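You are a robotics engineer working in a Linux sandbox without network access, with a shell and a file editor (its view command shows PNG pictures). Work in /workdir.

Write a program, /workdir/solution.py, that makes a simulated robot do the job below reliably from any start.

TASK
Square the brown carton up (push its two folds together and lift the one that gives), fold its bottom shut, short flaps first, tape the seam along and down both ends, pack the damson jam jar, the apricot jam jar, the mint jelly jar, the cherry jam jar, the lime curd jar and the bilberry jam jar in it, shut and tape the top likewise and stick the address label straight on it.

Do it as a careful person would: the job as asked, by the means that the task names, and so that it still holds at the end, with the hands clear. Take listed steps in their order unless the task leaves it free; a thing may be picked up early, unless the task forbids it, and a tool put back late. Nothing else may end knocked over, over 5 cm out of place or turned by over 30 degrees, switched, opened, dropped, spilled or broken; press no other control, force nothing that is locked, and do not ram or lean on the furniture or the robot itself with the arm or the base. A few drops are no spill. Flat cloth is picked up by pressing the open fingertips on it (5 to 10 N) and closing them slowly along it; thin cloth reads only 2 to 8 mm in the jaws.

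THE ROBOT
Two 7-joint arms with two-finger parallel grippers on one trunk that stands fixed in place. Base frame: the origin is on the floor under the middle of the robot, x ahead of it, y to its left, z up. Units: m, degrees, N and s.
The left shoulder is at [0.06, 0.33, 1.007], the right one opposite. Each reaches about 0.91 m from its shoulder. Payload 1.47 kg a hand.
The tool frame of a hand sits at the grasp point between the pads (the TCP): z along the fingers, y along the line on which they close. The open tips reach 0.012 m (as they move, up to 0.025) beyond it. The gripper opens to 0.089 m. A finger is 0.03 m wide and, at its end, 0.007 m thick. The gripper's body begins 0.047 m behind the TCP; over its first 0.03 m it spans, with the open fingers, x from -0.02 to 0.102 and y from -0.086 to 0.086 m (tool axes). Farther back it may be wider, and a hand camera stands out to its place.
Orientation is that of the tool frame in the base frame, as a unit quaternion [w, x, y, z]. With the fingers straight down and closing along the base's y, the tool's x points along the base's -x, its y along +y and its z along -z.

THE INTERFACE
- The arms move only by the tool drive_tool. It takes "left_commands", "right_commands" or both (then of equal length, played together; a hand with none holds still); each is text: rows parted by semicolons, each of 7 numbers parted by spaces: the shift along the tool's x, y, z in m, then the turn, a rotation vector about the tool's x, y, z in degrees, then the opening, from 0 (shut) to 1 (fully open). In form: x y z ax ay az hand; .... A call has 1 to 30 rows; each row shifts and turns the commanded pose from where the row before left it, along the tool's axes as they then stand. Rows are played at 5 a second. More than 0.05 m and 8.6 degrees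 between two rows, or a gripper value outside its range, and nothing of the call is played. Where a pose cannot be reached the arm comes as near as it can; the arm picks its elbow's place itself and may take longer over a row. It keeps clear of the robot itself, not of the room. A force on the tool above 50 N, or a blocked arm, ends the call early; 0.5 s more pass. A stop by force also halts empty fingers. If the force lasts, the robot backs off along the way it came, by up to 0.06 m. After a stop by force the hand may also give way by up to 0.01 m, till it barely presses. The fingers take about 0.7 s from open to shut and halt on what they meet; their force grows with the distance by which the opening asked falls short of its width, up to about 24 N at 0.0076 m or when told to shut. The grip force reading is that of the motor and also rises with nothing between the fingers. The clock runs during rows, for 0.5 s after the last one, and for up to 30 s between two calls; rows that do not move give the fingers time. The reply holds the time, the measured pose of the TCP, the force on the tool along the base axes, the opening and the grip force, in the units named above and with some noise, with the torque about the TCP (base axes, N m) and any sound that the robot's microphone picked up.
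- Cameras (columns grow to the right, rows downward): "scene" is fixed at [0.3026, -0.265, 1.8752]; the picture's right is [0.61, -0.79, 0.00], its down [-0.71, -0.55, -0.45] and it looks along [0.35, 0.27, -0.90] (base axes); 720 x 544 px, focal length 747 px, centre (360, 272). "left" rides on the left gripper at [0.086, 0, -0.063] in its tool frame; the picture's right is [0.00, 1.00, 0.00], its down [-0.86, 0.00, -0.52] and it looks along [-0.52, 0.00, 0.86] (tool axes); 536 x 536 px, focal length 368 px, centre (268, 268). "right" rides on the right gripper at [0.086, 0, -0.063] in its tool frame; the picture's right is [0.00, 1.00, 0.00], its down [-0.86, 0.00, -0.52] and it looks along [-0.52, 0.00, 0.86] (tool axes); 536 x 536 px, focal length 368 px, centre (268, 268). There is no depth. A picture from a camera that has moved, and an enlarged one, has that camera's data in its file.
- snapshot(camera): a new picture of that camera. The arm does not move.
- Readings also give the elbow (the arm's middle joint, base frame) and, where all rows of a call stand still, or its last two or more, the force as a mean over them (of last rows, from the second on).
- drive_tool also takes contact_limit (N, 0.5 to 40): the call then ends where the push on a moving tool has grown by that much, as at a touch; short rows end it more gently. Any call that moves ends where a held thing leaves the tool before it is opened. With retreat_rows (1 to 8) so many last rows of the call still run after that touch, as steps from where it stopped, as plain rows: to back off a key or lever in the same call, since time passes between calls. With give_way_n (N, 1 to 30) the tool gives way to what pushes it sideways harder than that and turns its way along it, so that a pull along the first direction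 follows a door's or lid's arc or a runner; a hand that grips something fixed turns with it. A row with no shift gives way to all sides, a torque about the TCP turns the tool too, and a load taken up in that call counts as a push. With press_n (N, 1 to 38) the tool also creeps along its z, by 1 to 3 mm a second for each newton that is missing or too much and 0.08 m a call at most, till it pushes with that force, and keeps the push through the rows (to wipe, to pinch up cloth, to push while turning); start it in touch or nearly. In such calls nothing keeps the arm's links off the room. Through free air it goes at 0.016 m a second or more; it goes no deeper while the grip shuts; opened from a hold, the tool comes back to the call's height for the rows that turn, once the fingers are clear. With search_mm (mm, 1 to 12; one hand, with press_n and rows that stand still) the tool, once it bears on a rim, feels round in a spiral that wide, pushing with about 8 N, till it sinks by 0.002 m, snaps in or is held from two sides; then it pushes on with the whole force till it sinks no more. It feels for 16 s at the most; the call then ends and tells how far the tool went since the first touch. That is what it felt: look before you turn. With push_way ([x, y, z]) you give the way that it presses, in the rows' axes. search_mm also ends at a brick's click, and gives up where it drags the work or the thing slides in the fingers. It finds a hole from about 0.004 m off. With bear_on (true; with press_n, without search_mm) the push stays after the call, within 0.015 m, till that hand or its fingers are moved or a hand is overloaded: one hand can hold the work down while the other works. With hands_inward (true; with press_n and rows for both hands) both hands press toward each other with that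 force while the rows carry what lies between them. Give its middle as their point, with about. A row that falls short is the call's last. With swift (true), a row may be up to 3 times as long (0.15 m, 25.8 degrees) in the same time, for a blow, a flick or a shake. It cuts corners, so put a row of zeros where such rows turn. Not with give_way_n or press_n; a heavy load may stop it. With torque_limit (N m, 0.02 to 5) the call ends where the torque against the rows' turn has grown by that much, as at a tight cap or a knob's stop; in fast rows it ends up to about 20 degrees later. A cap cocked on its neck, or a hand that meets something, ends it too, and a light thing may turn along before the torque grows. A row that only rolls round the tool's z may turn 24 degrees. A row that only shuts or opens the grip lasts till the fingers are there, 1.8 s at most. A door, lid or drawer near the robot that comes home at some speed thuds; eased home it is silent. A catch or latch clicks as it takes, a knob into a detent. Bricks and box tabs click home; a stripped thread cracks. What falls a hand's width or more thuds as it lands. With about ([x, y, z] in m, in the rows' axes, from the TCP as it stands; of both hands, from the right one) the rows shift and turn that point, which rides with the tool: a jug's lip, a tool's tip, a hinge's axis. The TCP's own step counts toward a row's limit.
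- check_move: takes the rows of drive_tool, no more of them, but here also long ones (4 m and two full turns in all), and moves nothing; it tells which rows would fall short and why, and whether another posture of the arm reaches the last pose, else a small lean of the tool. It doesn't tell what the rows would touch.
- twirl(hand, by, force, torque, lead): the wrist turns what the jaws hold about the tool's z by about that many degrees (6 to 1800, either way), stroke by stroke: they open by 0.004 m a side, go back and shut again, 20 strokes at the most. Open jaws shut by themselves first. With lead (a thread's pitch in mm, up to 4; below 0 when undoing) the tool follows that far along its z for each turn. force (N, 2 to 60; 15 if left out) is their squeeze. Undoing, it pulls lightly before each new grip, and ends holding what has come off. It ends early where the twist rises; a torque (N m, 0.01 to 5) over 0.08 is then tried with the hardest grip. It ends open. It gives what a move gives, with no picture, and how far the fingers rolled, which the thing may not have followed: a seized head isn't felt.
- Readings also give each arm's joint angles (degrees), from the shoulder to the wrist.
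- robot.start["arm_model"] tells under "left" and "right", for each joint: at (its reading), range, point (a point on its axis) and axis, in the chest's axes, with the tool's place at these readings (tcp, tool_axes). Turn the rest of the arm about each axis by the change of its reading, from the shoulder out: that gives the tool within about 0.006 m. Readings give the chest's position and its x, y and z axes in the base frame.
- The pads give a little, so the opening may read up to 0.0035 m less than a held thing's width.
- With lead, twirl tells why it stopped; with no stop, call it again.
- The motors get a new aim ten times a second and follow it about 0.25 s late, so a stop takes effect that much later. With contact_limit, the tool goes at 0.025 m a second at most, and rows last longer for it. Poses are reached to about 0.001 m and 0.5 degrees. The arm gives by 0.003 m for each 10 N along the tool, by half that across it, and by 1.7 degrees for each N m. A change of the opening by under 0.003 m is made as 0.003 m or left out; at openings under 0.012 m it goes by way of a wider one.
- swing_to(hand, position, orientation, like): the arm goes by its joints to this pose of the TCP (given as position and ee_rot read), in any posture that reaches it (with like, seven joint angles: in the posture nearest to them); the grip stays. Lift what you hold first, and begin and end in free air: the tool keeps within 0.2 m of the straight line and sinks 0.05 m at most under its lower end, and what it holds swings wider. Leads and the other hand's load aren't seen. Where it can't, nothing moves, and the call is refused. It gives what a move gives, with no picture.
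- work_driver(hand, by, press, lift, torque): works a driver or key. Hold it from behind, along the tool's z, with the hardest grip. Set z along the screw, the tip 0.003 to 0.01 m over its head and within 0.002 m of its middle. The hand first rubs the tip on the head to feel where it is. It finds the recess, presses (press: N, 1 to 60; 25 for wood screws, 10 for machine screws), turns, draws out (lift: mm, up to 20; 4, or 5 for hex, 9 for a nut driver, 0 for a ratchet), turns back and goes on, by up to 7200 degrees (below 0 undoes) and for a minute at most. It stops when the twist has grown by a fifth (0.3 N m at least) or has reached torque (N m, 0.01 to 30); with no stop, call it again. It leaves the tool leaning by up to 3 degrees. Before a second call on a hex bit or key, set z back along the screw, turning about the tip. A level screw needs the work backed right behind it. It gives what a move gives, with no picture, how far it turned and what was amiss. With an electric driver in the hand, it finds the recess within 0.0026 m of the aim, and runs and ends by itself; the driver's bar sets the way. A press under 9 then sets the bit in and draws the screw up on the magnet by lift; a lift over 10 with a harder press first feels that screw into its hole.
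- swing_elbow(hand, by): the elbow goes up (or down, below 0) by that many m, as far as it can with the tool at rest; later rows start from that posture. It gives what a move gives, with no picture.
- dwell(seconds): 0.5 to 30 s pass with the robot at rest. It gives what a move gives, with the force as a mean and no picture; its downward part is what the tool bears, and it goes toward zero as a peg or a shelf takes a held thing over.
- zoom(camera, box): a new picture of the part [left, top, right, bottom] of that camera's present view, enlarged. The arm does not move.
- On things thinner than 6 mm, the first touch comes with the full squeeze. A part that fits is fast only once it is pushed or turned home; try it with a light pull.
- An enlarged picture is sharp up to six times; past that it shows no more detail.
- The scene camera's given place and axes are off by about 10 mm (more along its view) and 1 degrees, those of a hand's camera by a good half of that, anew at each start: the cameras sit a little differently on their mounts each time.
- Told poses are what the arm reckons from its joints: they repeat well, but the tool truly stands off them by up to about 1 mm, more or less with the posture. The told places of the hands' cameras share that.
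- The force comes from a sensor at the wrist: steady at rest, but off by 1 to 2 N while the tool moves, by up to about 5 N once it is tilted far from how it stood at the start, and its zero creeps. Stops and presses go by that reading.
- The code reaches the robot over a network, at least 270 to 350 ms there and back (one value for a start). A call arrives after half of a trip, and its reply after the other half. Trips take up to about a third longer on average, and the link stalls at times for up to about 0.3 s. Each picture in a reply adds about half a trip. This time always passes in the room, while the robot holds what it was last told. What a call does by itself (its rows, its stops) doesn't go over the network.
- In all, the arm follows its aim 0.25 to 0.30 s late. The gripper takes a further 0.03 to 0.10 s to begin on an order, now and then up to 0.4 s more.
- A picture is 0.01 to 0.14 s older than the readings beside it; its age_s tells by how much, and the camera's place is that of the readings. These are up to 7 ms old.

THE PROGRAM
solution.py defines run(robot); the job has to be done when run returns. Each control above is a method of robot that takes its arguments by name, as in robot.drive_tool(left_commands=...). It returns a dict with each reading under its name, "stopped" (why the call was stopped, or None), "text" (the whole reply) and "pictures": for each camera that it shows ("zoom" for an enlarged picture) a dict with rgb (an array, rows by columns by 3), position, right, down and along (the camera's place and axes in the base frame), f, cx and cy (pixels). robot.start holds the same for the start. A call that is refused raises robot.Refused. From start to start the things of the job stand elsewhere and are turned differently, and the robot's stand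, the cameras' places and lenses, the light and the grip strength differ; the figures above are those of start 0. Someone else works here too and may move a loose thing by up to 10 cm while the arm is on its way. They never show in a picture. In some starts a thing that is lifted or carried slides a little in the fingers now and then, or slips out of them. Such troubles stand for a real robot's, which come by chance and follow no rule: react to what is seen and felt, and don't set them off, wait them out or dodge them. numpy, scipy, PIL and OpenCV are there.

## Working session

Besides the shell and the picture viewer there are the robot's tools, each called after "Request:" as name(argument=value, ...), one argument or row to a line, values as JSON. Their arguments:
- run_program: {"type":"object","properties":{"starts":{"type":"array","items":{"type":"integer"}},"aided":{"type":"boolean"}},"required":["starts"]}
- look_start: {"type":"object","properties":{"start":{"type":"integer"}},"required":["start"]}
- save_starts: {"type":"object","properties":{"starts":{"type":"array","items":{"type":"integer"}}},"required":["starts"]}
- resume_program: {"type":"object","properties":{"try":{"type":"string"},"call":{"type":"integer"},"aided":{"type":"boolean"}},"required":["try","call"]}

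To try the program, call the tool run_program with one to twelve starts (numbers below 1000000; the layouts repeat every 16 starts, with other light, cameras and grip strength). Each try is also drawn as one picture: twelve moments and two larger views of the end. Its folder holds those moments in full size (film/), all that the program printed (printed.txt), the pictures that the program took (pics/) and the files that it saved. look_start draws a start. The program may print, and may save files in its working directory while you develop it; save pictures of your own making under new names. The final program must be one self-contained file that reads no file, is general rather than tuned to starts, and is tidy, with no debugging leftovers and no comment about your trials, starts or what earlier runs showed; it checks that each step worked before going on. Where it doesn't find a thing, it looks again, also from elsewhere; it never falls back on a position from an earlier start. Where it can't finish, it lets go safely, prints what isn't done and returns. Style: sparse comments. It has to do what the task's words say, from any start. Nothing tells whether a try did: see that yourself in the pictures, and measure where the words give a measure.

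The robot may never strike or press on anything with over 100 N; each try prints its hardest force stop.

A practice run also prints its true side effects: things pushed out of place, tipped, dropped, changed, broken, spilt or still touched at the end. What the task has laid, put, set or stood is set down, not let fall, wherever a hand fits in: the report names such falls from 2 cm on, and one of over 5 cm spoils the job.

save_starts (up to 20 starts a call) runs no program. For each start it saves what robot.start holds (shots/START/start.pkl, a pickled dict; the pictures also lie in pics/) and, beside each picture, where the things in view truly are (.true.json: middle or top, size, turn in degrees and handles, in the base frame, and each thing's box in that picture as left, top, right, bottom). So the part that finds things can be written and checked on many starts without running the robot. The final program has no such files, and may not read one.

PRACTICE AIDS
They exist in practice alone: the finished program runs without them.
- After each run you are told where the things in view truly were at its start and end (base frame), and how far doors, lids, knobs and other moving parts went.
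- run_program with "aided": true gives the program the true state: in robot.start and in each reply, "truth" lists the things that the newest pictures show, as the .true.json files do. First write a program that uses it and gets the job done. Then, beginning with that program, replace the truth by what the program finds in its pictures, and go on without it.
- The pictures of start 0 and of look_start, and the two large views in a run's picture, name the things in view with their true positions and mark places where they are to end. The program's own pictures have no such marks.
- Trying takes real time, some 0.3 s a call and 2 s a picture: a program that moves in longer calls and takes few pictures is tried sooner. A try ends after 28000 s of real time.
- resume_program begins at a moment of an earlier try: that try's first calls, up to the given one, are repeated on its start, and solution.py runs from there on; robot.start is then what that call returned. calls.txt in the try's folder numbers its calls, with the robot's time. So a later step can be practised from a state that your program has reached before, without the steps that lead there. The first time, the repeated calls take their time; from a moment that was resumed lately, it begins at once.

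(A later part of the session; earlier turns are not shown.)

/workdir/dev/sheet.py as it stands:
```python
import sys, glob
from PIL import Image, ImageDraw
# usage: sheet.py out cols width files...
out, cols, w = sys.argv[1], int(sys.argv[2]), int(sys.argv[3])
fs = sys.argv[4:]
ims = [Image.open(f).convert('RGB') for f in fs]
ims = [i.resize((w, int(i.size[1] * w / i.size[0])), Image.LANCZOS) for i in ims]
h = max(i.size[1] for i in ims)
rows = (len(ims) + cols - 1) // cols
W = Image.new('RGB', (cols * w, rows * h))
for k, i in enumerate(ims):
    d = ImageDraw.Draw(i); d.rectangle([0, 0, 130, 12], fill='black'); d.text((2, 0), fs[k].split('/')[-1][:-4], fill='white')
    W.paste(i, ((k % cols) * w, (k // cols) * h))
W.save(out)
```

```bash
cd /workdir/dev; sed -n 315,652p p2_job.py
```

```text
    def calibrate(self, views):
        """Adds a close look at a lid with each camera, which tells its distance well."""
        if not self.name_jars(views):
            raise Snag('not all jars are to be seen')
        close = []
        for h, s in SIDE.items():
            lid = min(self.jars.values(), key=lambda p: norm(p - [0.55, 0.3 * s, LID]))
            close.append(self.look_down(h, lid - 0.03 * X, X, 0.2))
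            self.arms.rest()
        self.mounts = fit_mounts(views + close)

    def find_things(self, views):
        """Finds all but the jars; the first time, it also calibrates the cameras and chooses where to work."""
        if self.work is None:
            self.calibrate(views)
        gun, (label, whiteness) = find_gun(views), find_label(views)
        self.gun = self.gun if gun is None else gun
        self.label = label if whiteness > 0.9 else self.label
        if self.gun is None or self.label is None:
            raise Snag('the tape gun or the label is not to be seen')
        if self.state == 'flat':
            self.flat, fit = find_flat(views)
            if fit < 0.18:
                raise Snag('the flat carton is not to be seen')
        else:
            self.find_carton()
        if self.work is None:
            plan = Plan(views)
            edge = plan.front_edge()
            self.card, self.spots = plan.card(), plan.free_top(edge)
            self.work = A([np.clip(edge + 0.135, 0.555, 0.6), 0.01, WORK_YAW])

    def find_fallen_jar(self, views):
        """Takes close looks at the places where a jar may lie on its side."""
        blots = A(Plan(views, FALLEN + 0.01).blots())
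        distance = lambda points: KDTree(points[:, :2]).query(blots[:, :2])[0]
        fits = [find_fallen(views, p) for p in blots[(distance(self.obstacles()) > 0.015) & (distance(self.spots) < 0.06)]]
        for near, _ in sorted(fits, key=lambda f: -f[1])[:4]:
            view = self.look_down('left' if near[1] > 0 else 'right', level(near, FALLEN) - 0.02 * X, X, 0.26)
            self.arms.rest()
            pose, fit = find_fallen([view], near)
            if fit > 0.68 and all(norm((lid - near)[:2]) > 0.04 for lid, _ in find_lids(view)):
                return pose
        raise Snag('not all jars are to be seen')

    def survey(self):
        """Finds all the things on the table, and stands up a jar that has fallen over."""
        for _ in range(ROUNDS):
            views = self.look_round()
            self.find_things(views)
            if self.name_jars(views):
                return
            self.stand_jar(self.find_fallen_jar(views))
        raise Snag('a jar does not stay upright')

    # Keeping clear

    def fixtures(self):
        """Points on the things that stay where they are."""
        gun = [block([-0.295, 0.021, 0.76], [-0.16, 0.043, 0.785]), block([-0.06, -0.013, 0.76], [0.013, 0.03, HUB[2]]), drum(HUB, 0.054)]
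        clouds = [place(block([-0.057, -0.06, TABLE], [0.085, 0.06, FEEDER_TOP]), self.label), place(np.concatenate(gun), self.gun)]
        if self.card is not None:
            foot = np.linspace(*self.card, 30)
            clouds += [foot + up * A([0.3, 0, 1]) for up in np.arange(0, 0.28, 0.015)]
        return np.concatenate(clouds)

    def obstacles(self, without=None):
        clouds = [self.fixtures()] + [drum(p, JAR_WIDTH / 2) for name, p in (self.jars | self.packed).items() if name != without]
        if self.state != 'flat':
            outline = tube_outline(90) if self.state == 'tube' else box_outline(self.state, self.height)
            clouds.append(place(outline.pieces.reshape(-1, 3), self.carton))
        return np.concatenate(clouds)

    def plan_squaring(self):
        """The least shift of the flat carton, and the least advance of its left fold, that leave the hands room."""
        fixtures = self.fixtures()
        shifts = sorted(block([-0.1, -0.12, 0], [0.04, 0.12, 0], 0.0201), key=norm)
        for shift in [np.zeros(3)] + shifts:
            for advance in (0.15, 0.2):
                ready, steps, covered, _ = squaring(self.flat + shift, advance, self.work[0])
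                goals = [(h, goal) for step in [ready] + steps[::3] for h, goal in step.items()]
                if all(self.arms.reaches(h, *goal) for h, goal in goals) and clearance(fixtures, [g for _, g in goals]) > 0.008:
                    return shift, advance, [g for _, g in goals], covered
        raise Snag('there is no room to open the carton')

    def in_the_way(self, spots, goals=(), covered=(), margin=0.0):
        rooms = [hand_distance(spots - 0.023 * Z, goals) - 0.043, rectangle_distance(spots, self.work, (0.5, 0.17)) - 0.06,
                 norm((spots - place([GUN_GRIP], self.gun))[:, :2], axis=1) - 0.1]
        return np.min(rooms + [rectangle_distance(spots, pose, half) - 0.035 for pose, half in covered], 0) < margin

    # Jars

    def jar_grips(self, h, spot, lean):
        out = azimuth(spot - self.arms.shoulder[h])
        for turn in np.arange(-60, 61, 10) if lean else np.arange(-90, 91, 15):
            p, R = level(spot, JAR_GRIP - 0.01 * lean / 45), rot(Z, out + turn) @ rot(Y, -lean) @ hanging(0)
            if self.arms.reaches(h, p + 0.09 * Z, R) and norm(self.arms.stretch(h, p, R)) > 0.27:
                yield (p, R, 0.85), 2e-5 * abs(turn)
                yield (p, R, 0.7), 2e-5 * abs(turn) + 0.008

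    def best_grip(self, name, spot, hands, leans):
        """Hand, goal and lean for holding a jar at spot, and how much room there is."""
        others = self.obstacles(name)
        others = others[norm(others - spot, axis=1) < 0.35]
        choices = []
        for h in hands:
            for lean in leans:
                for goal, cost in self.jar_grips(h, spot, lean):
                    room = clearance(others, [goal, backed(goal, 0.03), backed(goal, 0.06)])
                    merit = min(room, 0.016) - 1e-4 * lean - cost + 0.02 * SIDE[h] * spot[1]
                    choices.append((merit, h, goal, lean, room))
        return max(choices, key=lambda c: c[0])[1:] if choices else (None, None, 0, -1)

    def travel(self, h, goal, height, **options):
        """Goes to the goal no lower than height."""
        over = self.arms.within_reach(h, level(goal[0], max(goal[0][2], height)), goal[1])
        self.arms.go({h: [self.arms.raised(h, height), over, goal]}, **options)

    def pick_jar(self, name, leans):
        """Looks at the jar from close by, follows it if it has moved, and lifts it."""
        arms = self.arms
        for _ in range(4):
            spot = self.jars[name]
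            h, goal, lean, room = self.best_grip(name, spot, SIDE, leans)
            if room < 0.002:
                raise Snag('there is no way to grip the %s jar' % name)
            for other, s in SIDE.items():
                if other != h and (s * arms.aim[other][0][1] < 0.25 or arms.aim[other][0][2] < 0.88):
                    self.travel(other, (A([0.42, 0.33 * s, 1.05]), hanging(0)), 1.0)
            self.travel(h, backed(goal, 0.11), self.headroom(), hold=1)
            if name not in self.follow_jars(self.view(h)):
                raise Snag('the %s jar is not where it was' % name)
            if norm(self.jars[name] - spot) < 0.008:
                break
        else:
            raise Snag('the %s jar does not stay put' % name)
        self.lift(h, moved(goal, self.jars[name] - spot), JAR_WIDTH)
        return h, lean

    def close_on(self, h, goal, width):
        self.arms.move(h, *backed(goal, 0.055))
        if self.arms.move(h, *goal, contact_limit=6):
            raise Snag('something is in the way of the %s hand' % h)
        self.arms.grip(h, width)

    def lift(self, h, goal, width):
        self.close_on(h, goal, width)
        self.arms.move(h, goal[0] + 0.07 * Z, step=0.02)

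    def headroom(self):
        return 0.92 if self.state == 'flat' else 1.0

    def set_down(self, h, goal, clear, touch=3):
        """Lowers a held thing from clear above the goal till it stands. Tells how much too high it is."""
        self.arms.move(h, *moved(goal, clear * Z)[:2])
        self.arms.move(h, *moved(goal, -0.008 * Z)[:2], step=0.005, contact_limit=touch)
        return self.arms.pose(h)[0][2] - goal[0][2]

    def put(self, h, goal, height):
        """Carries the held thing to the goal and leaves it there."""
        self.travel(h, moved(goal, 0.09 * Z)[:2], height)
        self.leave(h, goal)

    def leave(self, h, goal):
        arms = self.arms
        self.set_down(h, goal, 0.03)
        arms.release(h, arms.holding[h] + 0.014)
        arms.move(h, *backed(goal, 0.1)[:2])

    def park(self, name, blocked):
        """Moves the jar to a free place, from where the upright hand can take it later."""
        h, lean = self.pick_jar(name, LEANS)
        spots = self.spots[~blocked]
        spots = spots[[self.arms.reaches(h, level(p, 0.93), hanging(0)) for p in spots]]
        room = KDTree(self.obstacles(name)[:, :2]).query(spots[:, :2])[0]
        merit = np.minimum(room, 0.075) - 0.08 * norm(spots - self.jars[name], axis=1)
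        for k in np.argsort(-merit)[:60]:
            _, goal, _, gap = self.best_grip(name, spots[k], [h], [lean])
            if room[k] > 0.036 and gap > 0.008:
                self.put(h, goal, self.headroom() - 0.035)
                self.jars[name] = level(goal[0], LID)
                return
        raise Snag('there is no free place for the %s jar' % name)

    def leaning_room(self, h, goal, others):
        """How much room the hand and its wrist have on the way to the goal."""
        p, R, _ = goal
        arms = self.arms
        if not (arms.reaches(h, p, R) and arms.reaches(h, *backed(goal, 0.1))) or norm(arms.stretch(h, p, R)) < 0.27 or abs(arms.wound(h, p, R)) > 135:
            return -1
        return min(clearance(others, [backed(goal, d) for d in (0, 0.05, 0.1)]), norm(others - p + WRIST * R[:, 2], axis=1).min() - 0.08)

    def stand_jar(self, jar):
        """Stands a fallen jar up. If the hand has no room to lean over its lid, it lays it where there is."""
        others, grips = self.obstacles(), fallen_grips()
        choices = [(self.leaning_room(h, seat(jar, FALLEN)(*grip), others), h, grip, rights) for h in SIDE for grip, rights in grips]
        room, h, grip, rights = max(choices, key=lambda c: (min(c[0], 0.006), c[3], SIDE[c[1]] * jar[1] > 0, min(c[0], 0.012)))
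        if room < 0.001:
            raise Snag('there is no way to grip the fallen jar')
        inside = np.minimum(self.spots - self.spots.min(0), self.spots.max(0) - self.spots)[:, :2].min(1) > 0.03
        merit = np.minimum(KDTree(others[:, :2]).query(self.spots[:, :2])[0], 0.1) - 0.08 * norm(self.spots - level(jar, LID), axis=1)
        height, turn, needs = (LID - 0.0325, rot(Y, -90), [grip]) if rights else (FALLEN, np.eye(3), [grip, grips[0][0]])
        for spot in self.spots[np.argsort(0.04 * self.in_the_way(self.spots) - inside - merit)[:2000:7]]:
            seats = [seat([*spot[:2], yaw], height, turn) for yaw in range(0, 360, 30)]
            goals = [at(*grip) for at in seats if all(self.leaning_room(h, at(*need), others) > 0.012 for need in needs)]
            if goals:
                goal = seat(jar, FALLEN)(*grip)
                self.travel(h, backed(goal, 0.1), self.headroom())
                self.lift(h, goal, JAR_WIDTH)
                # Pointing straight away from the shoulder, a low hand would have to flip its wrist.
                return self.put(h, min(goals, key=lambda g: abs(abs(self.arms.wound(h, *g[:2])) - 60 * rights)), self.headroom())
        raise Snag('there is no free place for the fallen jar')

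    def awkward(self, name):
        return self.best_grip(name, self.jars[name], SIDE, [0])[3] < 0.005

    def make_room(self):
        """Moves jars that stand in the way or out of easy reach to the sides, and the flat carton clear of the rest."""
        seen = True
        for _ in range(20):
            shift, _, goals, covered = self.plan_squaring()
            covered += [(self.flat, (0.137, 0.205))] * bool(shift.any())
            blocking = self.in_the_way(A(list(self.jars.values())), goals, covered)
            names = [name for name, blocks in zip(self.jars, blocking) if blocks or self.awkward(name)]
            if names:
                ease = lambda name: min(self.best_grip(name, self.jars[name], SIDE, LEANS)[3], 0.012) + 0.01 * abs(self.jars[name][1])
                self.park(max(names, key=ease), self.in_the_way(self.spots, goals, covered, 0.008))
                seen = False
            elif not seen:
                self.survey()
                seen = True
            elif shift.any():
                self.slide_flat(shift)
                self.survey()
            else:
                return
        raise Snag('there is no room to open the carton')

    def slot(self, name, h):
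        """The place in the carton for this jar that leaves the others within reach of their hands."""
        at = seat(self.carton, JAR_GRIP + 0.007)
        slots = [at(A([u, v, 0]), hanging(-90 if v > 0 else 90))[:2] for u, v in SLOTS]
        slots = [s for s in slots if all(norm((s[0] - p)[:2]) > 0.03 for p in self.packed.values())]
        hands = {other: 'left' if p[1] > 0 else 'right' for other, p in self.jars.items()} | {name: h}
        if len(slots) < len(hands):
            raise Snag('there is no room in the carton')
        costs = [[norm(self.arms.stretch(hand, *s)) ** 8 for s in slots] for hand in hands.values()]
        goal = slots[linear_sum_assignment(costs)[1][list(hands).index(name)]]
        for p in self.packed.values():
            apart = level(goal[0] - p, 0)
            goal = moved(goal, unit(apart) * np.clip(0.055 - norm(apart), 0, 0.005))
        return goal

    def pack(self, name):
        arms = self.arms
        if name in self.packed:
            return
        if self.awkward(name):
            self.park(name, self.in_the_way(self.spots))
        h, _ = self.pick_jar(name, [0])
        goal = self.slot(name, h)
        above = arms.within_reach(h, *moved(goal, 0.19 * Z))
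        arms.go({h: [arms.raised(h, 1.0), above]})
        if self.set_down(h, goal, 0.085, 4) > 0.015:
            raise Snag('the %s jar does not go down into the carton' % name)
        arms.release(h, 0.058)
        arms.go({h: [moved(goal, 0.085 * Z), moved(goal, 0.13 * Z), (*above[:2], 1.0)]}, hold=1)
        self.packed[name] = level(goal[0], PACKED_LID)
        del self.jars[name]
        self.follow_packed([self.view(h)])
        arms.move(h, A([0.48, 0.3 * SIDE[h], 1.02]))

    def follow_packed(self, views):
        """Notes where the jars stand in the carton. Tells which of them are not to be seen."""
        lids = [c for view in views for c, _ in find_lids(view, PACKED_LID)]
        missing = []
        for name, p in self.packed.items():
            near = [c for c in lids if norm(c - p) < 0.025]
            if near:
                self.packed[name] = np.median(near, 0)
            else:
                missing.append(name)
        return missing

    def check_packing(self):
        self.arms.rest()
        above = self.look_down('left', level(self.carton, PACKED_LID), X, 0.34)
        missing = self.follow_packed([above] + self.find_carton())
        missing += [name for name, p in self.packed.items() if rectangle_distance(p, self.carton, (LONG, WIDE)) > 0]
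        if missing:
            raise Snag('the %s jar does not stand in the carton' % missing[0])

    # The carton

    def slide_flat(self, shift):
        arms = self.arms
        press = lambda gap: touch(level(self.flat, TABLE + 0.008), Z, hanging(0), 0.8, gap)
        self.travel('left', press(0.025), 0.92)
        arms.move('left', *press(-0.002), step=0.005, hold=1)
        arms.move('left', *arms.shifted('left', shift), step=0.008, hold=1)
        arms.move('left', *arms.shifted('left', 0.15 * Z))

    def square(self):
        arms = self.arms
        self.make_room()
        advance = self.plan_squaring()[1]
        ready, steps, _, end = squaring(self.flat, advance, self.work[0])
        arms.both([{h: arms.within_reach(h, *moved(goal, 0.2 * Z)) for h, goal in ready.items()},
                   {h: moved(goal, 0.06 * Z) for h, goal in ready.items()}])
        if arms.both([ready], contact_limit=8):
            raise Snag('something is in the way at the folds')
        arms.both(steps[:1], step=0.005)
        arms.check_clasp(6)
        pinch = arms.squeeze()
        arms.both(steps[1:20])
        if arms.squeeze() > pinch + 2:
            raise Snag('the carton does not open')
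        arms.both(steps[20:])
        # Bent well past square, the walls spring back to square.
        arc = lambda angle: 0.17 * A([0, -cos(angle), sin(angle)])
        bent = lambda angle, lift=0.0: moved(steps[-1]['right'], arc(angle) - arc(104) + lift * Z)
        left = steps[-1]['left']
        arms.go({'left': [moved(left, A([0, 0.02, 0.015])), moved(left, A([0, 0.04, 0.06])), moved(left, A([0, 0.16, 0.2]))],
                 'right': [bent(108), bent(110), bent(112)]}, step=0.02)
        arms.go({'right': [bent(120), bent(128)]}, step=0.012)
        arms.go({'right': [bent(135), bent(142), bent(150)]}, step=0.004, contact_limit=10)
        arms.go({'right': [bent(angle, 0.0003 * (140 - angle)) for angle in range(130, 70, -10)] +
                          [moved(bent(80), A([0, -0.03, 0.08]))]}, step=0.012)
        self.carton, self.height, self.state = end - [0, 0.115, 0], LYING, 'tube'

    def stand_up(self):
        """Takes the lying tube between the fingertips and stands it on its top flaps."""
        arms = self.arms
        start, end = self.carton, A([self.work[0] - 0.025, 0.03, 0])
        lying = lambda squeeze, lift=0.0, tilt=28: pair(seat(start, LYING + lift), clasp(0.122, 0, tilt, squeeze, 1))
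        standing = lambda squeeze, lift=0.0: pair(seat(end, ON_FLAPS + lift, rot(Y, 90)), clasp(0.122, 0, 0, squeeze, 1))
        arms.rest()
```

```bash
cd /workdir/runs; cat 062_start128/printed.txt; sed -n 385,404p 062_start128/calls.txt | cut -c1-200; ls 062_start128/pics | sed -n 1,400p | tr '\n' ' ' | tail -c 1500; echo; grep -l "slipped out of the right\|slid in the fingers" */printed.txt
```

```text
At 87 s: a thing slipped out of the left hand.
At 167 s: the right hand missed its grip.
At 267 s: a thing slipped out of the right hand.
At 1030 s: a thing slipped out of the right hand.
At 1089 s: the tape gun is not where it was.
At 1146 s: a hand did not reach its goal.
At 1205 s: a hand did not reach its goal.
At 1265 s: a hand did not reach its goal.
At 1320 s: a hand did not reach its goal.
At 1376 s: a hand did not reach its goal.
At 1439 s: a hand did not reach its goal.
Stopped, as it did not work out in 8 attempts. Not done: tape the top, stick the label on.
385 994.8 s swing_to
386 1000.0 s swing_to
387 1003.3 s drive_tool
388 1003.7 s snapshot
389 1006.2 s drive_tool
390 1008.9 s drive_tool
391 1011.3 s drive_tool
392 1011.9 s snapshot
393 1016.6 s drive_tool
394 1019.1 s drive_tool
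395 1019.5 s snapshot
396 1023.3 s drive_tool
397 1027.2 s drive_tool
398 1030.1 s drive_tool
399 1032.6 s drive_tool
400 1034.8 s drive_tool
401 1040.2 s drive_tool
402 1042.0 s swing_to
403 1046.0 s drive_tool
404 1046.4 s snapshot
_right.png 515_left.json 515_left.png 516_right.json 516_right.png 518_left.json 518_left.png 519_right.json 519_right.png 521_left.json 521_left.png 522_right.json 522_right.png 527_left.json 527_left.png 528_right.json 528_right.png 531_right.json 531_right.png 538_left.json 538_left.png 539_right.json 539_right.png 541_left.json 541_left.png 542_right.json 542_right.png 544_left.json 544_left.png 545_right.json 545_right.png 547_left.json 547_left.png 548_right.json 548_right.png 553_left.json 553_left.png 554_right.json 554_right.png 557_right.json 557_right.png 564_left.json 564_left.png 565_right.json 565_right.png 567_left.json 567_left.png 568_right.json 568_right.png 570_left.json 570_left.png 571_right.json 571_right.png 573_left.json 573_left.png 574_right.json 574_right.png 579_left.json 579_left.png 580_right.json 580_right.png 583_right.json 583_right.png 589_left.json 589_left.png 590_right.json 590_right.png 592_left.json 592_left.png 593_right.json 593_right.png 596_left.json 596_left.png 597_right.json 597_right.png 599_left.json 599_left.png 600_right.json 600_right.png 605_left.json 605_left.png 606_right.json 606_right.png 609_right.json 609_right.png 615_left.json 615_left.png 616_right.json 616_right.png 618_left.json 618_left.png 619_right.json 619_right.png 621_left.json 621_left.png 622_right.json 622_right.png 624_left.json 624_left.png 625_right.json 625_right.png 631_left.json 631_left.png 632_right.json 632_right.png 635_right.json 635_right.png 
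035_start1/printed.txt
044_start52/printed.txt
049_start10/printed.txt
049_start52/printed.txt
050_start28/printed.txt
051_start10/printed.txt
051_start28/printed.txt
052_start105/printed.txt
052_start107/printed.txt
056_start111/printed.txt
056_start114/printed.txt
059_start116/printed.txt
059_start117/printed.txt
059_start119/printed.txt
059_start120/printed.txt
059_start121/printed.txt
059_start124/printed.txt
059_start127/printed.txt
061_start116/printed.txt
061_start127/printed.txt
062_start128/printed.txt
062_start132/printed.txt
062_start133/printed.txt
062_start135/printed.txt
062_start138/printed.txt
063_start128/printed.txt
```

```bash
cd /workdir/dev; python sheet.py /workdir/tmp/g128.png 3 500 ../runs/063_start128/pics/495_right.png ../runs/063_start128/pics/500_right.png ../runs/063_start128/pics/503_right.png
```

```text
(no output)
```

View /workdir/tmp/g128.png

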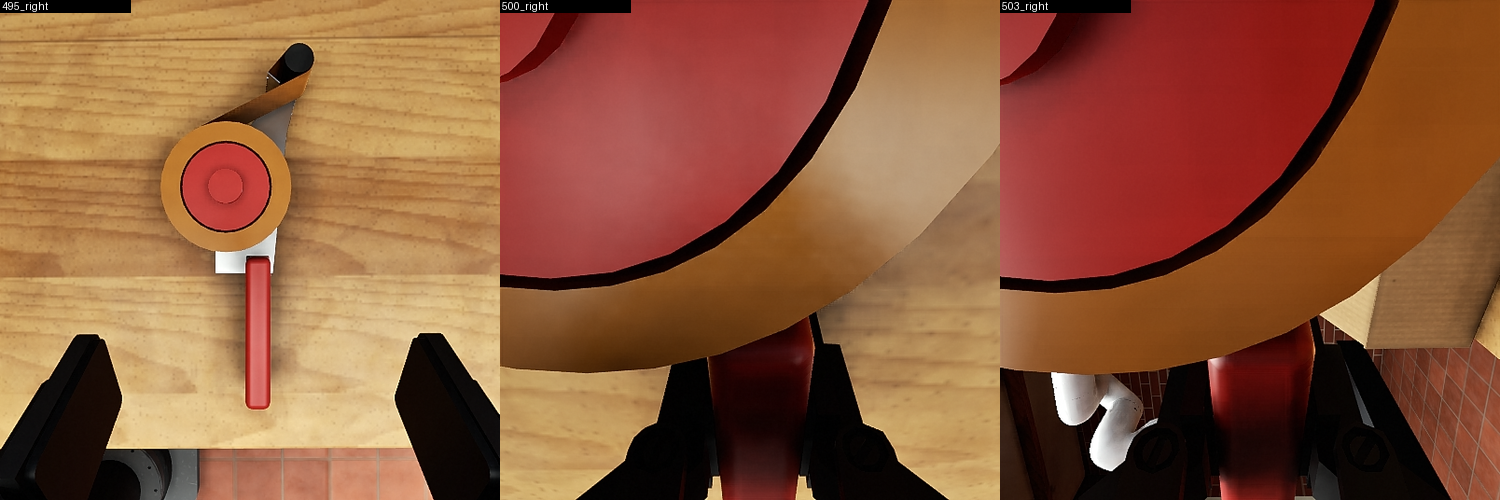

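View /workdir/runs/063_start128/film.png

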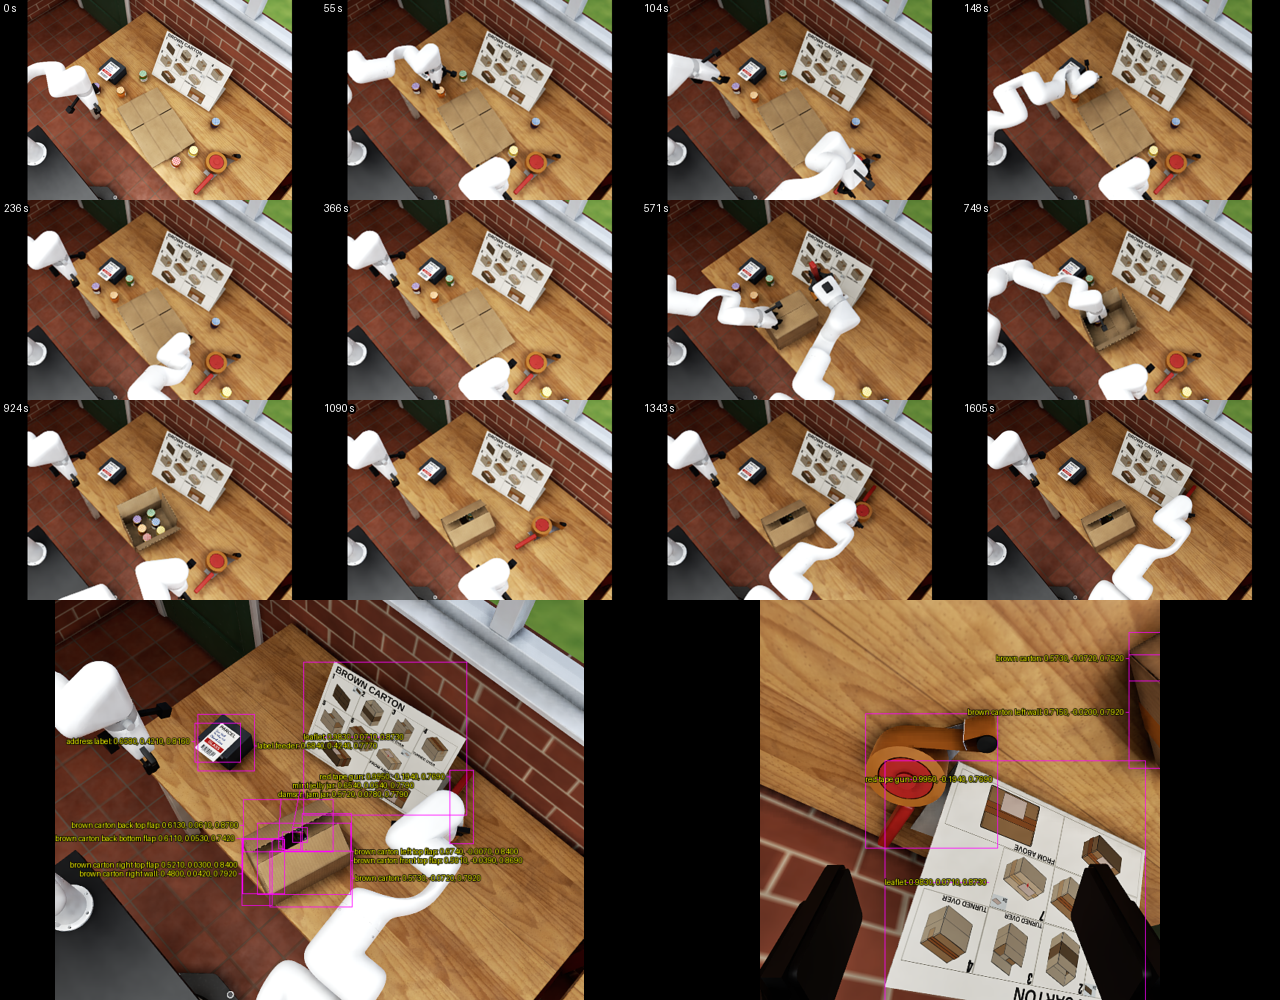

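```bash
cd /workdir/runs; for r in 050_start14 051_start10 062_start133 062_start139; do echo == $r; ls $r; tail -8 $r/printed.txt | cut -c1-400; tail -22 $r/calls.txt | tr '\n' ';'; echo; ls -la --time-style=full-iso $r | head -12; done
```

```text
== 050_start14
log.txt
pics
printed.txt
solution.py
state_00.pkl
state_01.pkl
state_02.pkl
state_03.pkl
state_04.pkl
state_05.pkl
state_06.pkl
state_07.pkl
state_08.pkl
state_09.pkl
state_10.pkl
state_11.pkl
state_12.pkl
state_13.pkl
state_14.pkl
state_15.pkl
state_16.pkl
state_17.pkl
state_18.pkl
state_19.pkl
state_20.pkl
truth_005.json
truth_006.json
truth_008.json
truth_009.json
truth_011.json
truth_012.json
truth_014.json
truth_015.json
truth_020.json
truth_031.json
truth_042.json
truth_054.json
truth_065.json
truth_079.json
truth_080.json
truth_082.json
truth_083.json
truth_085.json
truth_086.json
truth_088.json
truth_089.json
truth_103.json
truth_104.json
truth_114.json
truth_115.json
truth_124.json
truth_125.json
truth_134.json
truth_135.json
truth_139.json
truth_143.json
truth_145.json
truth_150.json
truth_170.json
truth_180.json
truth_181.json
truth_191.json
truth_192.json
truth_198.json
truth_199.json
truth_202.json
truth_212.json
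truth_215.json
truth_225.json
truth_228.json
truth_238.json
truth_241.json
truth_251.json
truth_254.json
truth_264.json
truth_267.json
truth_277.json
truth_282.json
truth_284.json
truth_285.json
truth_294.json
truth_295.json
truth_299.json
truth_303.json
truth_305.json
truth_309.json
truth_328.json
truth_339.json
truth_340.json
truth_343.json

total 1800
drwxr-xr-x   4 agent agent  4096 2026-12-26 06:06:20.355220504 +0000 .
drwxr-xr-x 145 agent agent  4096 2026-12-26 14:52:04.256728500 +0000 ..
drwxr-xr-x   2 agent agent 20480 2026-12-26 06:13:23.832306084 +0000 .link
-rw-r--r--   1 agent agent 60508 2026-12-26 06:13:23.823240748 +0000 log.txt
drwxr-xr-x   2 agent agent  4096 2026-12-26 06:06:20.343800158 +0000 pics
-rw-r--r--   1 agent agent     0 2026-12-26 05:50:22.228793297 +0000 printed.txt
-rw-r--r--   1 agent agent 75927 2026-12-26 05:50:21.890028652 +0000 solution.py
-rw-r--r--   1 agent agent   871 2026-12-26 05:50:23.645449988 +0000 state_00.pkl
-rw-r--r--   1 agent agent 67776 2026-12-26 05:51:00.850829318 +0000 state_01.pkl
-rw-r--r--   1 agent agent 67873 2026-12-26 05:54:10.872486512 +0000 state_02.pkl
-rw-r--r--   1 agent agent 67873 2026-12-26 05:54:21.858215322 +0000 state_03.pkl
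== 051_start10
log.txt
pics
printed.txt
solution.py
state_00.pkl
state_01.pkl
state_02.pkl
state_03.pkl
state_04.pkl
state_05.pkl
state_06.pkl
state_07.pkl
state_08.pkl
state_09.pkl
state_10.pkl
state_11.pkl
state_12.pkl
state_13.pkl
state_14.pkl
state_15.pkl
state_16.pkl
state_17.pkl
state_18.pkl
state_19.pkl
state_20.pkl
truth_004.json
truth_005.json
truth_007.json
truth_008.json
truth_010.json
truth_011.json
truth_013.json
truth_014.json
truth_019.json
truth_022.json
truth_025.json
truth_036.json
truth_045.json
truth_046.json
truth_048.json
truth_049.json
truth_051.json
truth_052.json
truth_054.json
truth_055.json
truth_060.json
truth_071.json
truth_082.json
truth_094.json
truth_108.json
truth_109.json
truth_111.json
truth_112.json
truth_114.json
truth_115.json
truth_117.json
truth_118.json
truth_132.json
truth_133.json
truth_144.json
truth_145.json
truth_154.json
truth_155.json
truth_164.json
truth_165.json
truth_169.json
truth_173.json
truth_176.json
truth_180.json
truth_200.json
truth_211.json
truth_212.json
truth_222.json
truth_223.json
truth_229.json
truth_230.json
truth_233.json
truth_243.json
truth_246.json
truth_256.json
truth_259.json
truth_269.json
truth_272.json
truth_282.json
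truth_285.json
truth_295.json
truth_298.json
truth_309.json
truth_310.json
truth_312.json
truth_313.json
truth_315.json
truth_316.json
truth_318.json
truth_319.json
truth_323.json
truth_324.json
truth_326.json
truth_336.json
truth_341.json
truth_343.json
truth_344.json
truth_353.json
truth_354.json
truth_359.json
truth_363.json
truth_371.json
truth_372.json
truth_374.json
truth_375.json
truth_377.json
truth_378.json
truth_380.json
truth_381.json
truth_386.json
truth_387.json
truth_390.json
truth_394.json
truth_397.json
truth_401.json
truth_403.json
truth_415.json
truth_416.json
truth_418.json
truth_419.json
truth_421.json
truth_422.json
truth_424.json
truth_425.json
truth_430.json
truth_431.json
truth_434.json
truth_438.json
truth_441.json
truth_445.json
truth_466.json
truth_476.json
truth_477.json
truth_480.json
snag 39 the left hand missed its grip
snag 302 a thing slipped out of the right hand
snag 365 a thing slipped out of the right hand
snag 401 the tape gun has slid in the fingers

total 2204
drwxr-xr-x   4 agent agent  4096 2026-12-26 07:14:51.799417057 +0000 .
drwxr-xr-x 145 agent agent  4096 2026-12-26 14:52:04.256728500 +0000 ..
drwxr-xr-x   2 agent agent 32768 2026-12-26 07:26:25.180130891 +0000 .link
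-rw-r--r--   1 agent agent 85082 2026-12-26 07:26:25.167450204 +0000 log.txt
drwxr-xr-x   2 agent agent 12288 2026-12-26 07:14:51.783469021 +0000 pics
-rw-r--r--   1 agent agent   178 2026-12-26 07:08:15.573322203 +0000 printed.txt
-rw-r--r--   1 agent agent 77489 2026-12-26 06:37:31.364246861 +0000 solution.py
-rw-r--r--   1 agent agent   871 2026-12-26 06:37:33.159356356 +0000 state_00.pkl
-rw-r--r--   1 agent agent 77263 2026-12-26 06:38:51.766287259 +0000 state_01.pkl
-rw-r--r--   1 agent agent 77329 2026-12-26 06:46:21.211596444 +0000 state_02.pkl
-rw-r--r--   1 agent agent 77329 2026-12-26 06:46:37.270430553 +0000 state_03.pkl
== 062_start133
pics
printed.txt
solution.py
At 108 s: a thing slipped out of the right hand.
At 712 s: a thing slipped out of the right hand.
At 1070 s: the controller broke the call off; the robot may have moved.
At 1077 s: the controller broke the call off; the robot may have moved.
At 1087 s: the controller broke the call off; the robot may have moved.

total 116
drwxr-xr-x   4 agent agent  4096 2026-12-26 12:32:55.316329368 +0000 .
drwxr-xr-x 145 agent agent  4096 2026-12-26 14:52:04.256728500 +0000 ..
drwxr-xr-x   2 agent agent 20480 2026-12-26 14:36:31.714298036 +0000 .link
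drwxr-xr-x   2 agent agent  4096 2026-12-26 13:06:39.003396443 +0000 pics
-rw-r--r--   1 agent agent   314 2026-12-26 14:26:45.456655892 +0000 printed.txt
-rw-r--r--   1 agent agent 79715 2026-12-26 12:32:54.964145984 +0000 solution.py
== 062_start139
pics
printed.txt
solution.py
At 646 s: the left hand missed its grip.

total 116
drwxr-xr-x   4 agent agent  4096 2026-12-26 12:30:48.124323288 +0000 .
drwxr-xr-x 145 agent agent  4096 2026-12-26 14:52:04.256728500 +0000 ..
drwxr-xr-x   2 agent agent 20480 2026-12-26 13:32:45.909972362 +0000 .link
drwxr-xr-x   2 agent agent  4096 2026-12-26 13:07:53.791376835 +0000 pics
-rw-r--r--   1 agent agent    41 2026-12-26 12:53:19.848387909 +0000 printed.txt
-rw-r--r--   1 agent agent 79715 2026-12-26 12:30:47.750016430 +0000 solution.pytail: cannot open '050_start14/calls.txt' for reading: No such file or directory
tail: cannot open '051_start10/calls.txt' for reading: No such file or directory
tail: cannot open '062_start133/calls.txt' for reading: No such file or directory
tail: cannot open '062_start139/calls.txt' for reading: No such file or directory
```

```bash
cd /workdir/runs; for r in 050_start14 051_start10; do echo == $r; tail -24 $r/log.txt | cut -c1-420; done
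```

```text
== 050_start14
[338 t=874] drive look_at_carton:920<find_carton:927 | L 0.492 0.221 0.992 F(-1.1 1.9 -0.5) T(-0.15 -0.08 0.07) o=88.8 J(37 -16 -46 147 82 57 -132) | R 0.491 -0.197 0.992 F(0.2 0.4 0.2) T(0.07 0.00 0.02) o=88.8 J(48 -20 -52 148 84 49 -132) 
[339 t=874] snaps look_at_carton:921<find_carton:927 left Bt=90 Bw=89 Fb=90 Ft=90 Lt=90 Rt=90 Rw=91 in [0.595, 0.012, 0.748] yaw 165.0 tilt 90
[340 t=874] snaps look_at_carton:921<find_carton:927 right Bt=90 Bw=89 Fb=90 Ft=90 Lt=90 Rt=90 Rw=91 in [0.595, 0.012, 0.748] yaw 165.0 tilt 90
CARTON shut 340 2 height 0.7925 expected 0.596 0.012 -14.922 true 0.595 0.012 -15.000 err 0.7 -0.0 0.3
VISION taped_share 1.0
=== STEP 20 stick the label on stick_label after call 340
[341 t=881] drive rest:260<lay_label:1370 | L 0.419 0.331 1.120 F(0.8 0.6 -1.2) T(-0.07 0.11 0.03) o=88.8 J(-0 -22 0 114 0 88 0) | R 0.420 -0.331 1.120 F(0.3 0.7 0.4) T(-0.08 0.06 0.00) o=88.8 J(4 -22 -3 114 -1 88 1) 
[342 t=884] drive look_down:914<lay_label:1371 | L 0.639 0.337 0.978 F(-1.6 0.3 -1.0) T(-0.06 -0.26 0.02) o=88.8 J(-0 3 -0 125 2 21 -2) 
[343 t=884] snaps look_down:915<lay_label:1371 left Bb=90 Bt=90 Bw=89 Lt=90 Rt=90 Rw=91 in [0.595, 0.012, 0.748] yaw 165.0 tilt 90
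VISION find_label [0.682 0.335 0.074 1.404]
[344 t=889] drive travel:1048<lay_label:1387 | L 0.573 0.336 0.851 F(-3.5 1.4 -1.0) T(-0.14 -0.40 -0.10) o=53.6 J(28 28 -33 152 -11 -56 108) 
[345 t=891] drive lay_label:1388<stick_label:1414 | L 0.623 0.336 0.840 F(-3.7 0.8 -1.4) T(-0.12 -0.44 -0.06) o=53.6 J(25 33 -30 142 -12 -51 111) 
[346 t=893] drive lay_label:1389<stick_label:1414 | L 0.623 0.336 0.840 F(-3.5 0.9 -1.4) T(-0.12 -0.42 -0.06) o=0.4 J(25 33 -30 142 -12 -51 111) 
[347 t=898] drive lay_label:1390<stick_label:1414 | L 0.553 0.336 1.011 F(-3.6 0.9 -1.1) T(-0.12 -0.40 -0.07) o=0.4 J(26 -16 -19 156 26 -22 66) 
[348 t=901] drive travel:1048<lay_label:1393 | L 0.573 0.060 0.963 F(-3.3 0.8 -1.2) T(-0.14 -0.37 0.06) o=0.4 J(35 12 8 135 51 -32 58) 
[349 t=906] drive lay_label:1394<stick_label:1414 | L 0.533 0.070 0.873 F(-3.2 0.9 -1.3) T(-0.15 -0.39 0.05) o=0.4 J(30 23 12 144 35 -49 77) 
[350 t=910] drive travel:1048<lay_label:1395 | R 0.623 -0.062 0.910 F(0.0 0.6 0.5) T(-0.06 0.01 0.01) o=0.0 J(14 25 8 98 18 47 25) 
[351 t=913] drive lay_label:1396<stick_label:1414 | R 0.623 0.039 0.869 F(0.6 1.5 2.4) T(-0.03 -0.01 -0.01) o=0.0 J(23 36 9 89 14 42 35) 
[352 t=915] drive lay_label:1397<stick_label:1414 | L 0.533 0.070 0.873 F(-3.2 0.8 -1.3) T(-0.14 -0.39 0.06) o=12.0 J(31 23 12 144 35 -49 76) 
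[353 t=917] drive lay_label:1399<stick_label:1414 | L 0.508 0.076 0.889 F(-3.1 0.9 -1.3) T(-0.15 -0.38 0.04) o=12.0 J(32 18 14 150 38 -49 76) 
[354 t=920] drive lay_label:1400<stick_label:1414 | L 0.524 0.282 1.004 F(0.8 0.6 -1.0) T(-0.07 0.12 0.02) o=12.0 J(-9 31 24 71 168 -80 -75) 
[355 t=923] drive stick_label:1416<attempt:1441 | R 0.588 0.048 0.869 F(-0.8 0.2 3.2) T(-0.11 0.06 0.01) o=0.0 J(24 31 10 97 14 38 36) 
[356 t=925] drive stick_label:1416<attempt:1441 | R 0.551 0.057 0.869 F(-0.8 -0.5 3.2) T(-0.04 0.05 0.01) o=0.0 J(26 26 10 105 15 35 38) 
[357 t=927] drive stick_label:1417<attempt:1441 | R 0.551 0.057 0.947 F(0.2 0.8 0.1) T(-0.07 0.03 0.01) o=0.0 J(26 20 10 100 13 45 41) 
== 051_start10
[475 t=1169] drive look_at_carton:941<find_carton:948 | L 0.413 0.203 1.010 F(1.0 0.3 -1.8) T(-0.22 -0.09 -0.13) o=88.7 J(55 -69 -57 174 24 4 -81) | R 0.414 -0.185 1.012 F(2.8 1.9 0.9) T(-0.20 0.21 0.13) o=88.7 J(61 -66 -51 172 43 -0 -92) 
[476 t=1169] snaps look_at_carton:942<find_carton:948 left Bt=90 Bw=89 Ft=90 Lt=90 Rt=90 Rw=91 in [0.553, 0.013, 0.748] yaw 165.0 tilt 90
[477 t=1169] snaps look_at_carton:942<find_carton:948 right Bt=90 Bw=89 Ft=90 Lt=90 Rt=90 Rw=91 in [0.553, 0.013, 0.748] yaw 165.0 tilt 90
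CARTON shut 477 2 height 0.7925 expected 0.554 0.010 -14.917 true 0.553 0.013 -15.000 err 0.9 -1.7 0.4
VISION taped_share 1.0
=== STEP 20 stick the label on stick_label after call 477
[478 t=1177] drive rest:260<lay_label:1402 | L 0.420 0.330 1.120 F(0.7 0.2 -0.8) T(-0.03 0.10 0.00) o=88.7 J(13 -22 -10 114 -4 88 4) | R 0.422 -0.332 1.121 F(1.5 0.9 -0.3) T(-0.15 0.22 -0.03) o=88.7 J(5 -22 -4 113 -2 88 1) 
[479 t=1179] drive look_down:935<lay_label:1403 | L 0.492 0.355 0.976 F(0.5 0.1 -0.8) T(0.01 -0.02 0.01) o=88.7 J(9 -26 -14 153 -9 22 3) 
[480 t=1179] snaps look_down:936<lay_label:1403 left Bb=90 Bt=90 Bw=89 Ft=90 Rt=90 Rw=91 in [0.553, 0.013, 0.748] yaw 165.0 tilt 90
VISION find_label [ 0.533  0.355 -0.148  1.601]
[481 t=1184] drive travel:1078<lay_label:1419 | L 0.430 0.373 0.848 F(1.2 0.3 -1.9) T(-0.19 -0.10 -0.15) o=53.7 J(51 -57 -94 162 36 16 -14) 
[482 t=1186] drive lay_label:1420<stick_label:1446 | L 0.481 0.371 0.837 F(1.0 0.4 -1.9) T(-0.19 -0.11 -0.14) o=53.7 J(66 -62 -99 154 37 10 -14) 
[483 t=1189] drive lay_label:1421<stick_label:1446 | L 0.480 0.372 0.837 F(1.0 0.1 -2.0) T(-0.20 -0.13 -0.10) o=0.3 J(66 -62 -99 154 37 10 -14) 
[484 t=1193] drive lay_label:1422<stick_label:1446 | L 0.410 0.371 1.007 F(1.0 0.1 -2.0) T(-0.19 -0.11 -0.11) o=0.3 J(19 -56 -53 163 34 38 16) 
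[485 t=1197] drive travel:1078<lay_label:1425 | L 0.540 0.073 0.959 F(1.3 0.1 -1.8) T(-0.21 -0.04 -0.16) o=0.3 J(117 -62 -82 141 51 -18 1) 
[486 t=1202] drive lay_label:1426<stick_label:1446 | L 0.500 0.084 0.870 F(-0.6 1.4 2.0) T(-0.05 0.14 -0.13) o=0.3 J(117 -81 -92 150 36 -30 -4) 
[487 t=1206] drive travel:1078<lay_label:1427 | R 0.581 -0.063 0.910 F(2.4 0.9 0.0) T(-0.14 0.32 0.09) o=0.0 J(15 18 9 109 20 43 24) 
[488 t=1208] drive lay_label:1428<stick_label:1446 | R 0.581 0.038 0.869 F(0.5 0.3 3.7) T(-0.14 0.32 0.09) o=0.0 J(23 29 10 100 15 38 35) 
[489 t=1210] drive lay_label:1429<stick_label:1446 | L 0.499 0.084 0.871 F(-0.3 0.6 0.6) T(-0.13 0.06 -0.13) o=11.9 J(117 -81 -92 151 37 -30 -4) 
[490 t=1212] drive lay_label:1431<stick_label:1446 | L 0.476 0.090 0.885 F(1.2 0.1 -1.8) T(-0.22 -0.05 -0.14) o=11.9 J(113 -80 -89 156 38 -32 -2) 
[491 t=1215] drive lay_label:1432<stick_label:1446 | L 0.490 0.297 1.000 F(0.5 -0.2 -0.9) T(0.03 0.07 0.01) o=11.9 J(24 -9 -18 120 -3 68 97) 
[492 t=1218] drive stick_label:1448<attempt:1473 | R 0.545 0.046 0.869 F(0.9 -0.5 3.6) T(-0.13 0.27 0.06) o=0.0 J(25 25 11 107 16 34 37) 
[493 t=1220] drive stick_label:1448<attempt:1473 | R 0.508 0.056 0.869 F(1.2 -0.1 3.4) T(-0.16 0.33 0.09) o=0.0 J(27 20 12 113 16 32 39) 
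[494 t=1221] drive stick_label:1449<attempt:1473 | R 0.508 0.056 0.947 F(2.0 0.6 0.0) T(-0.10 0.26 0.07) o=0.0 J(27 14 11 109 14 43 42) 
```

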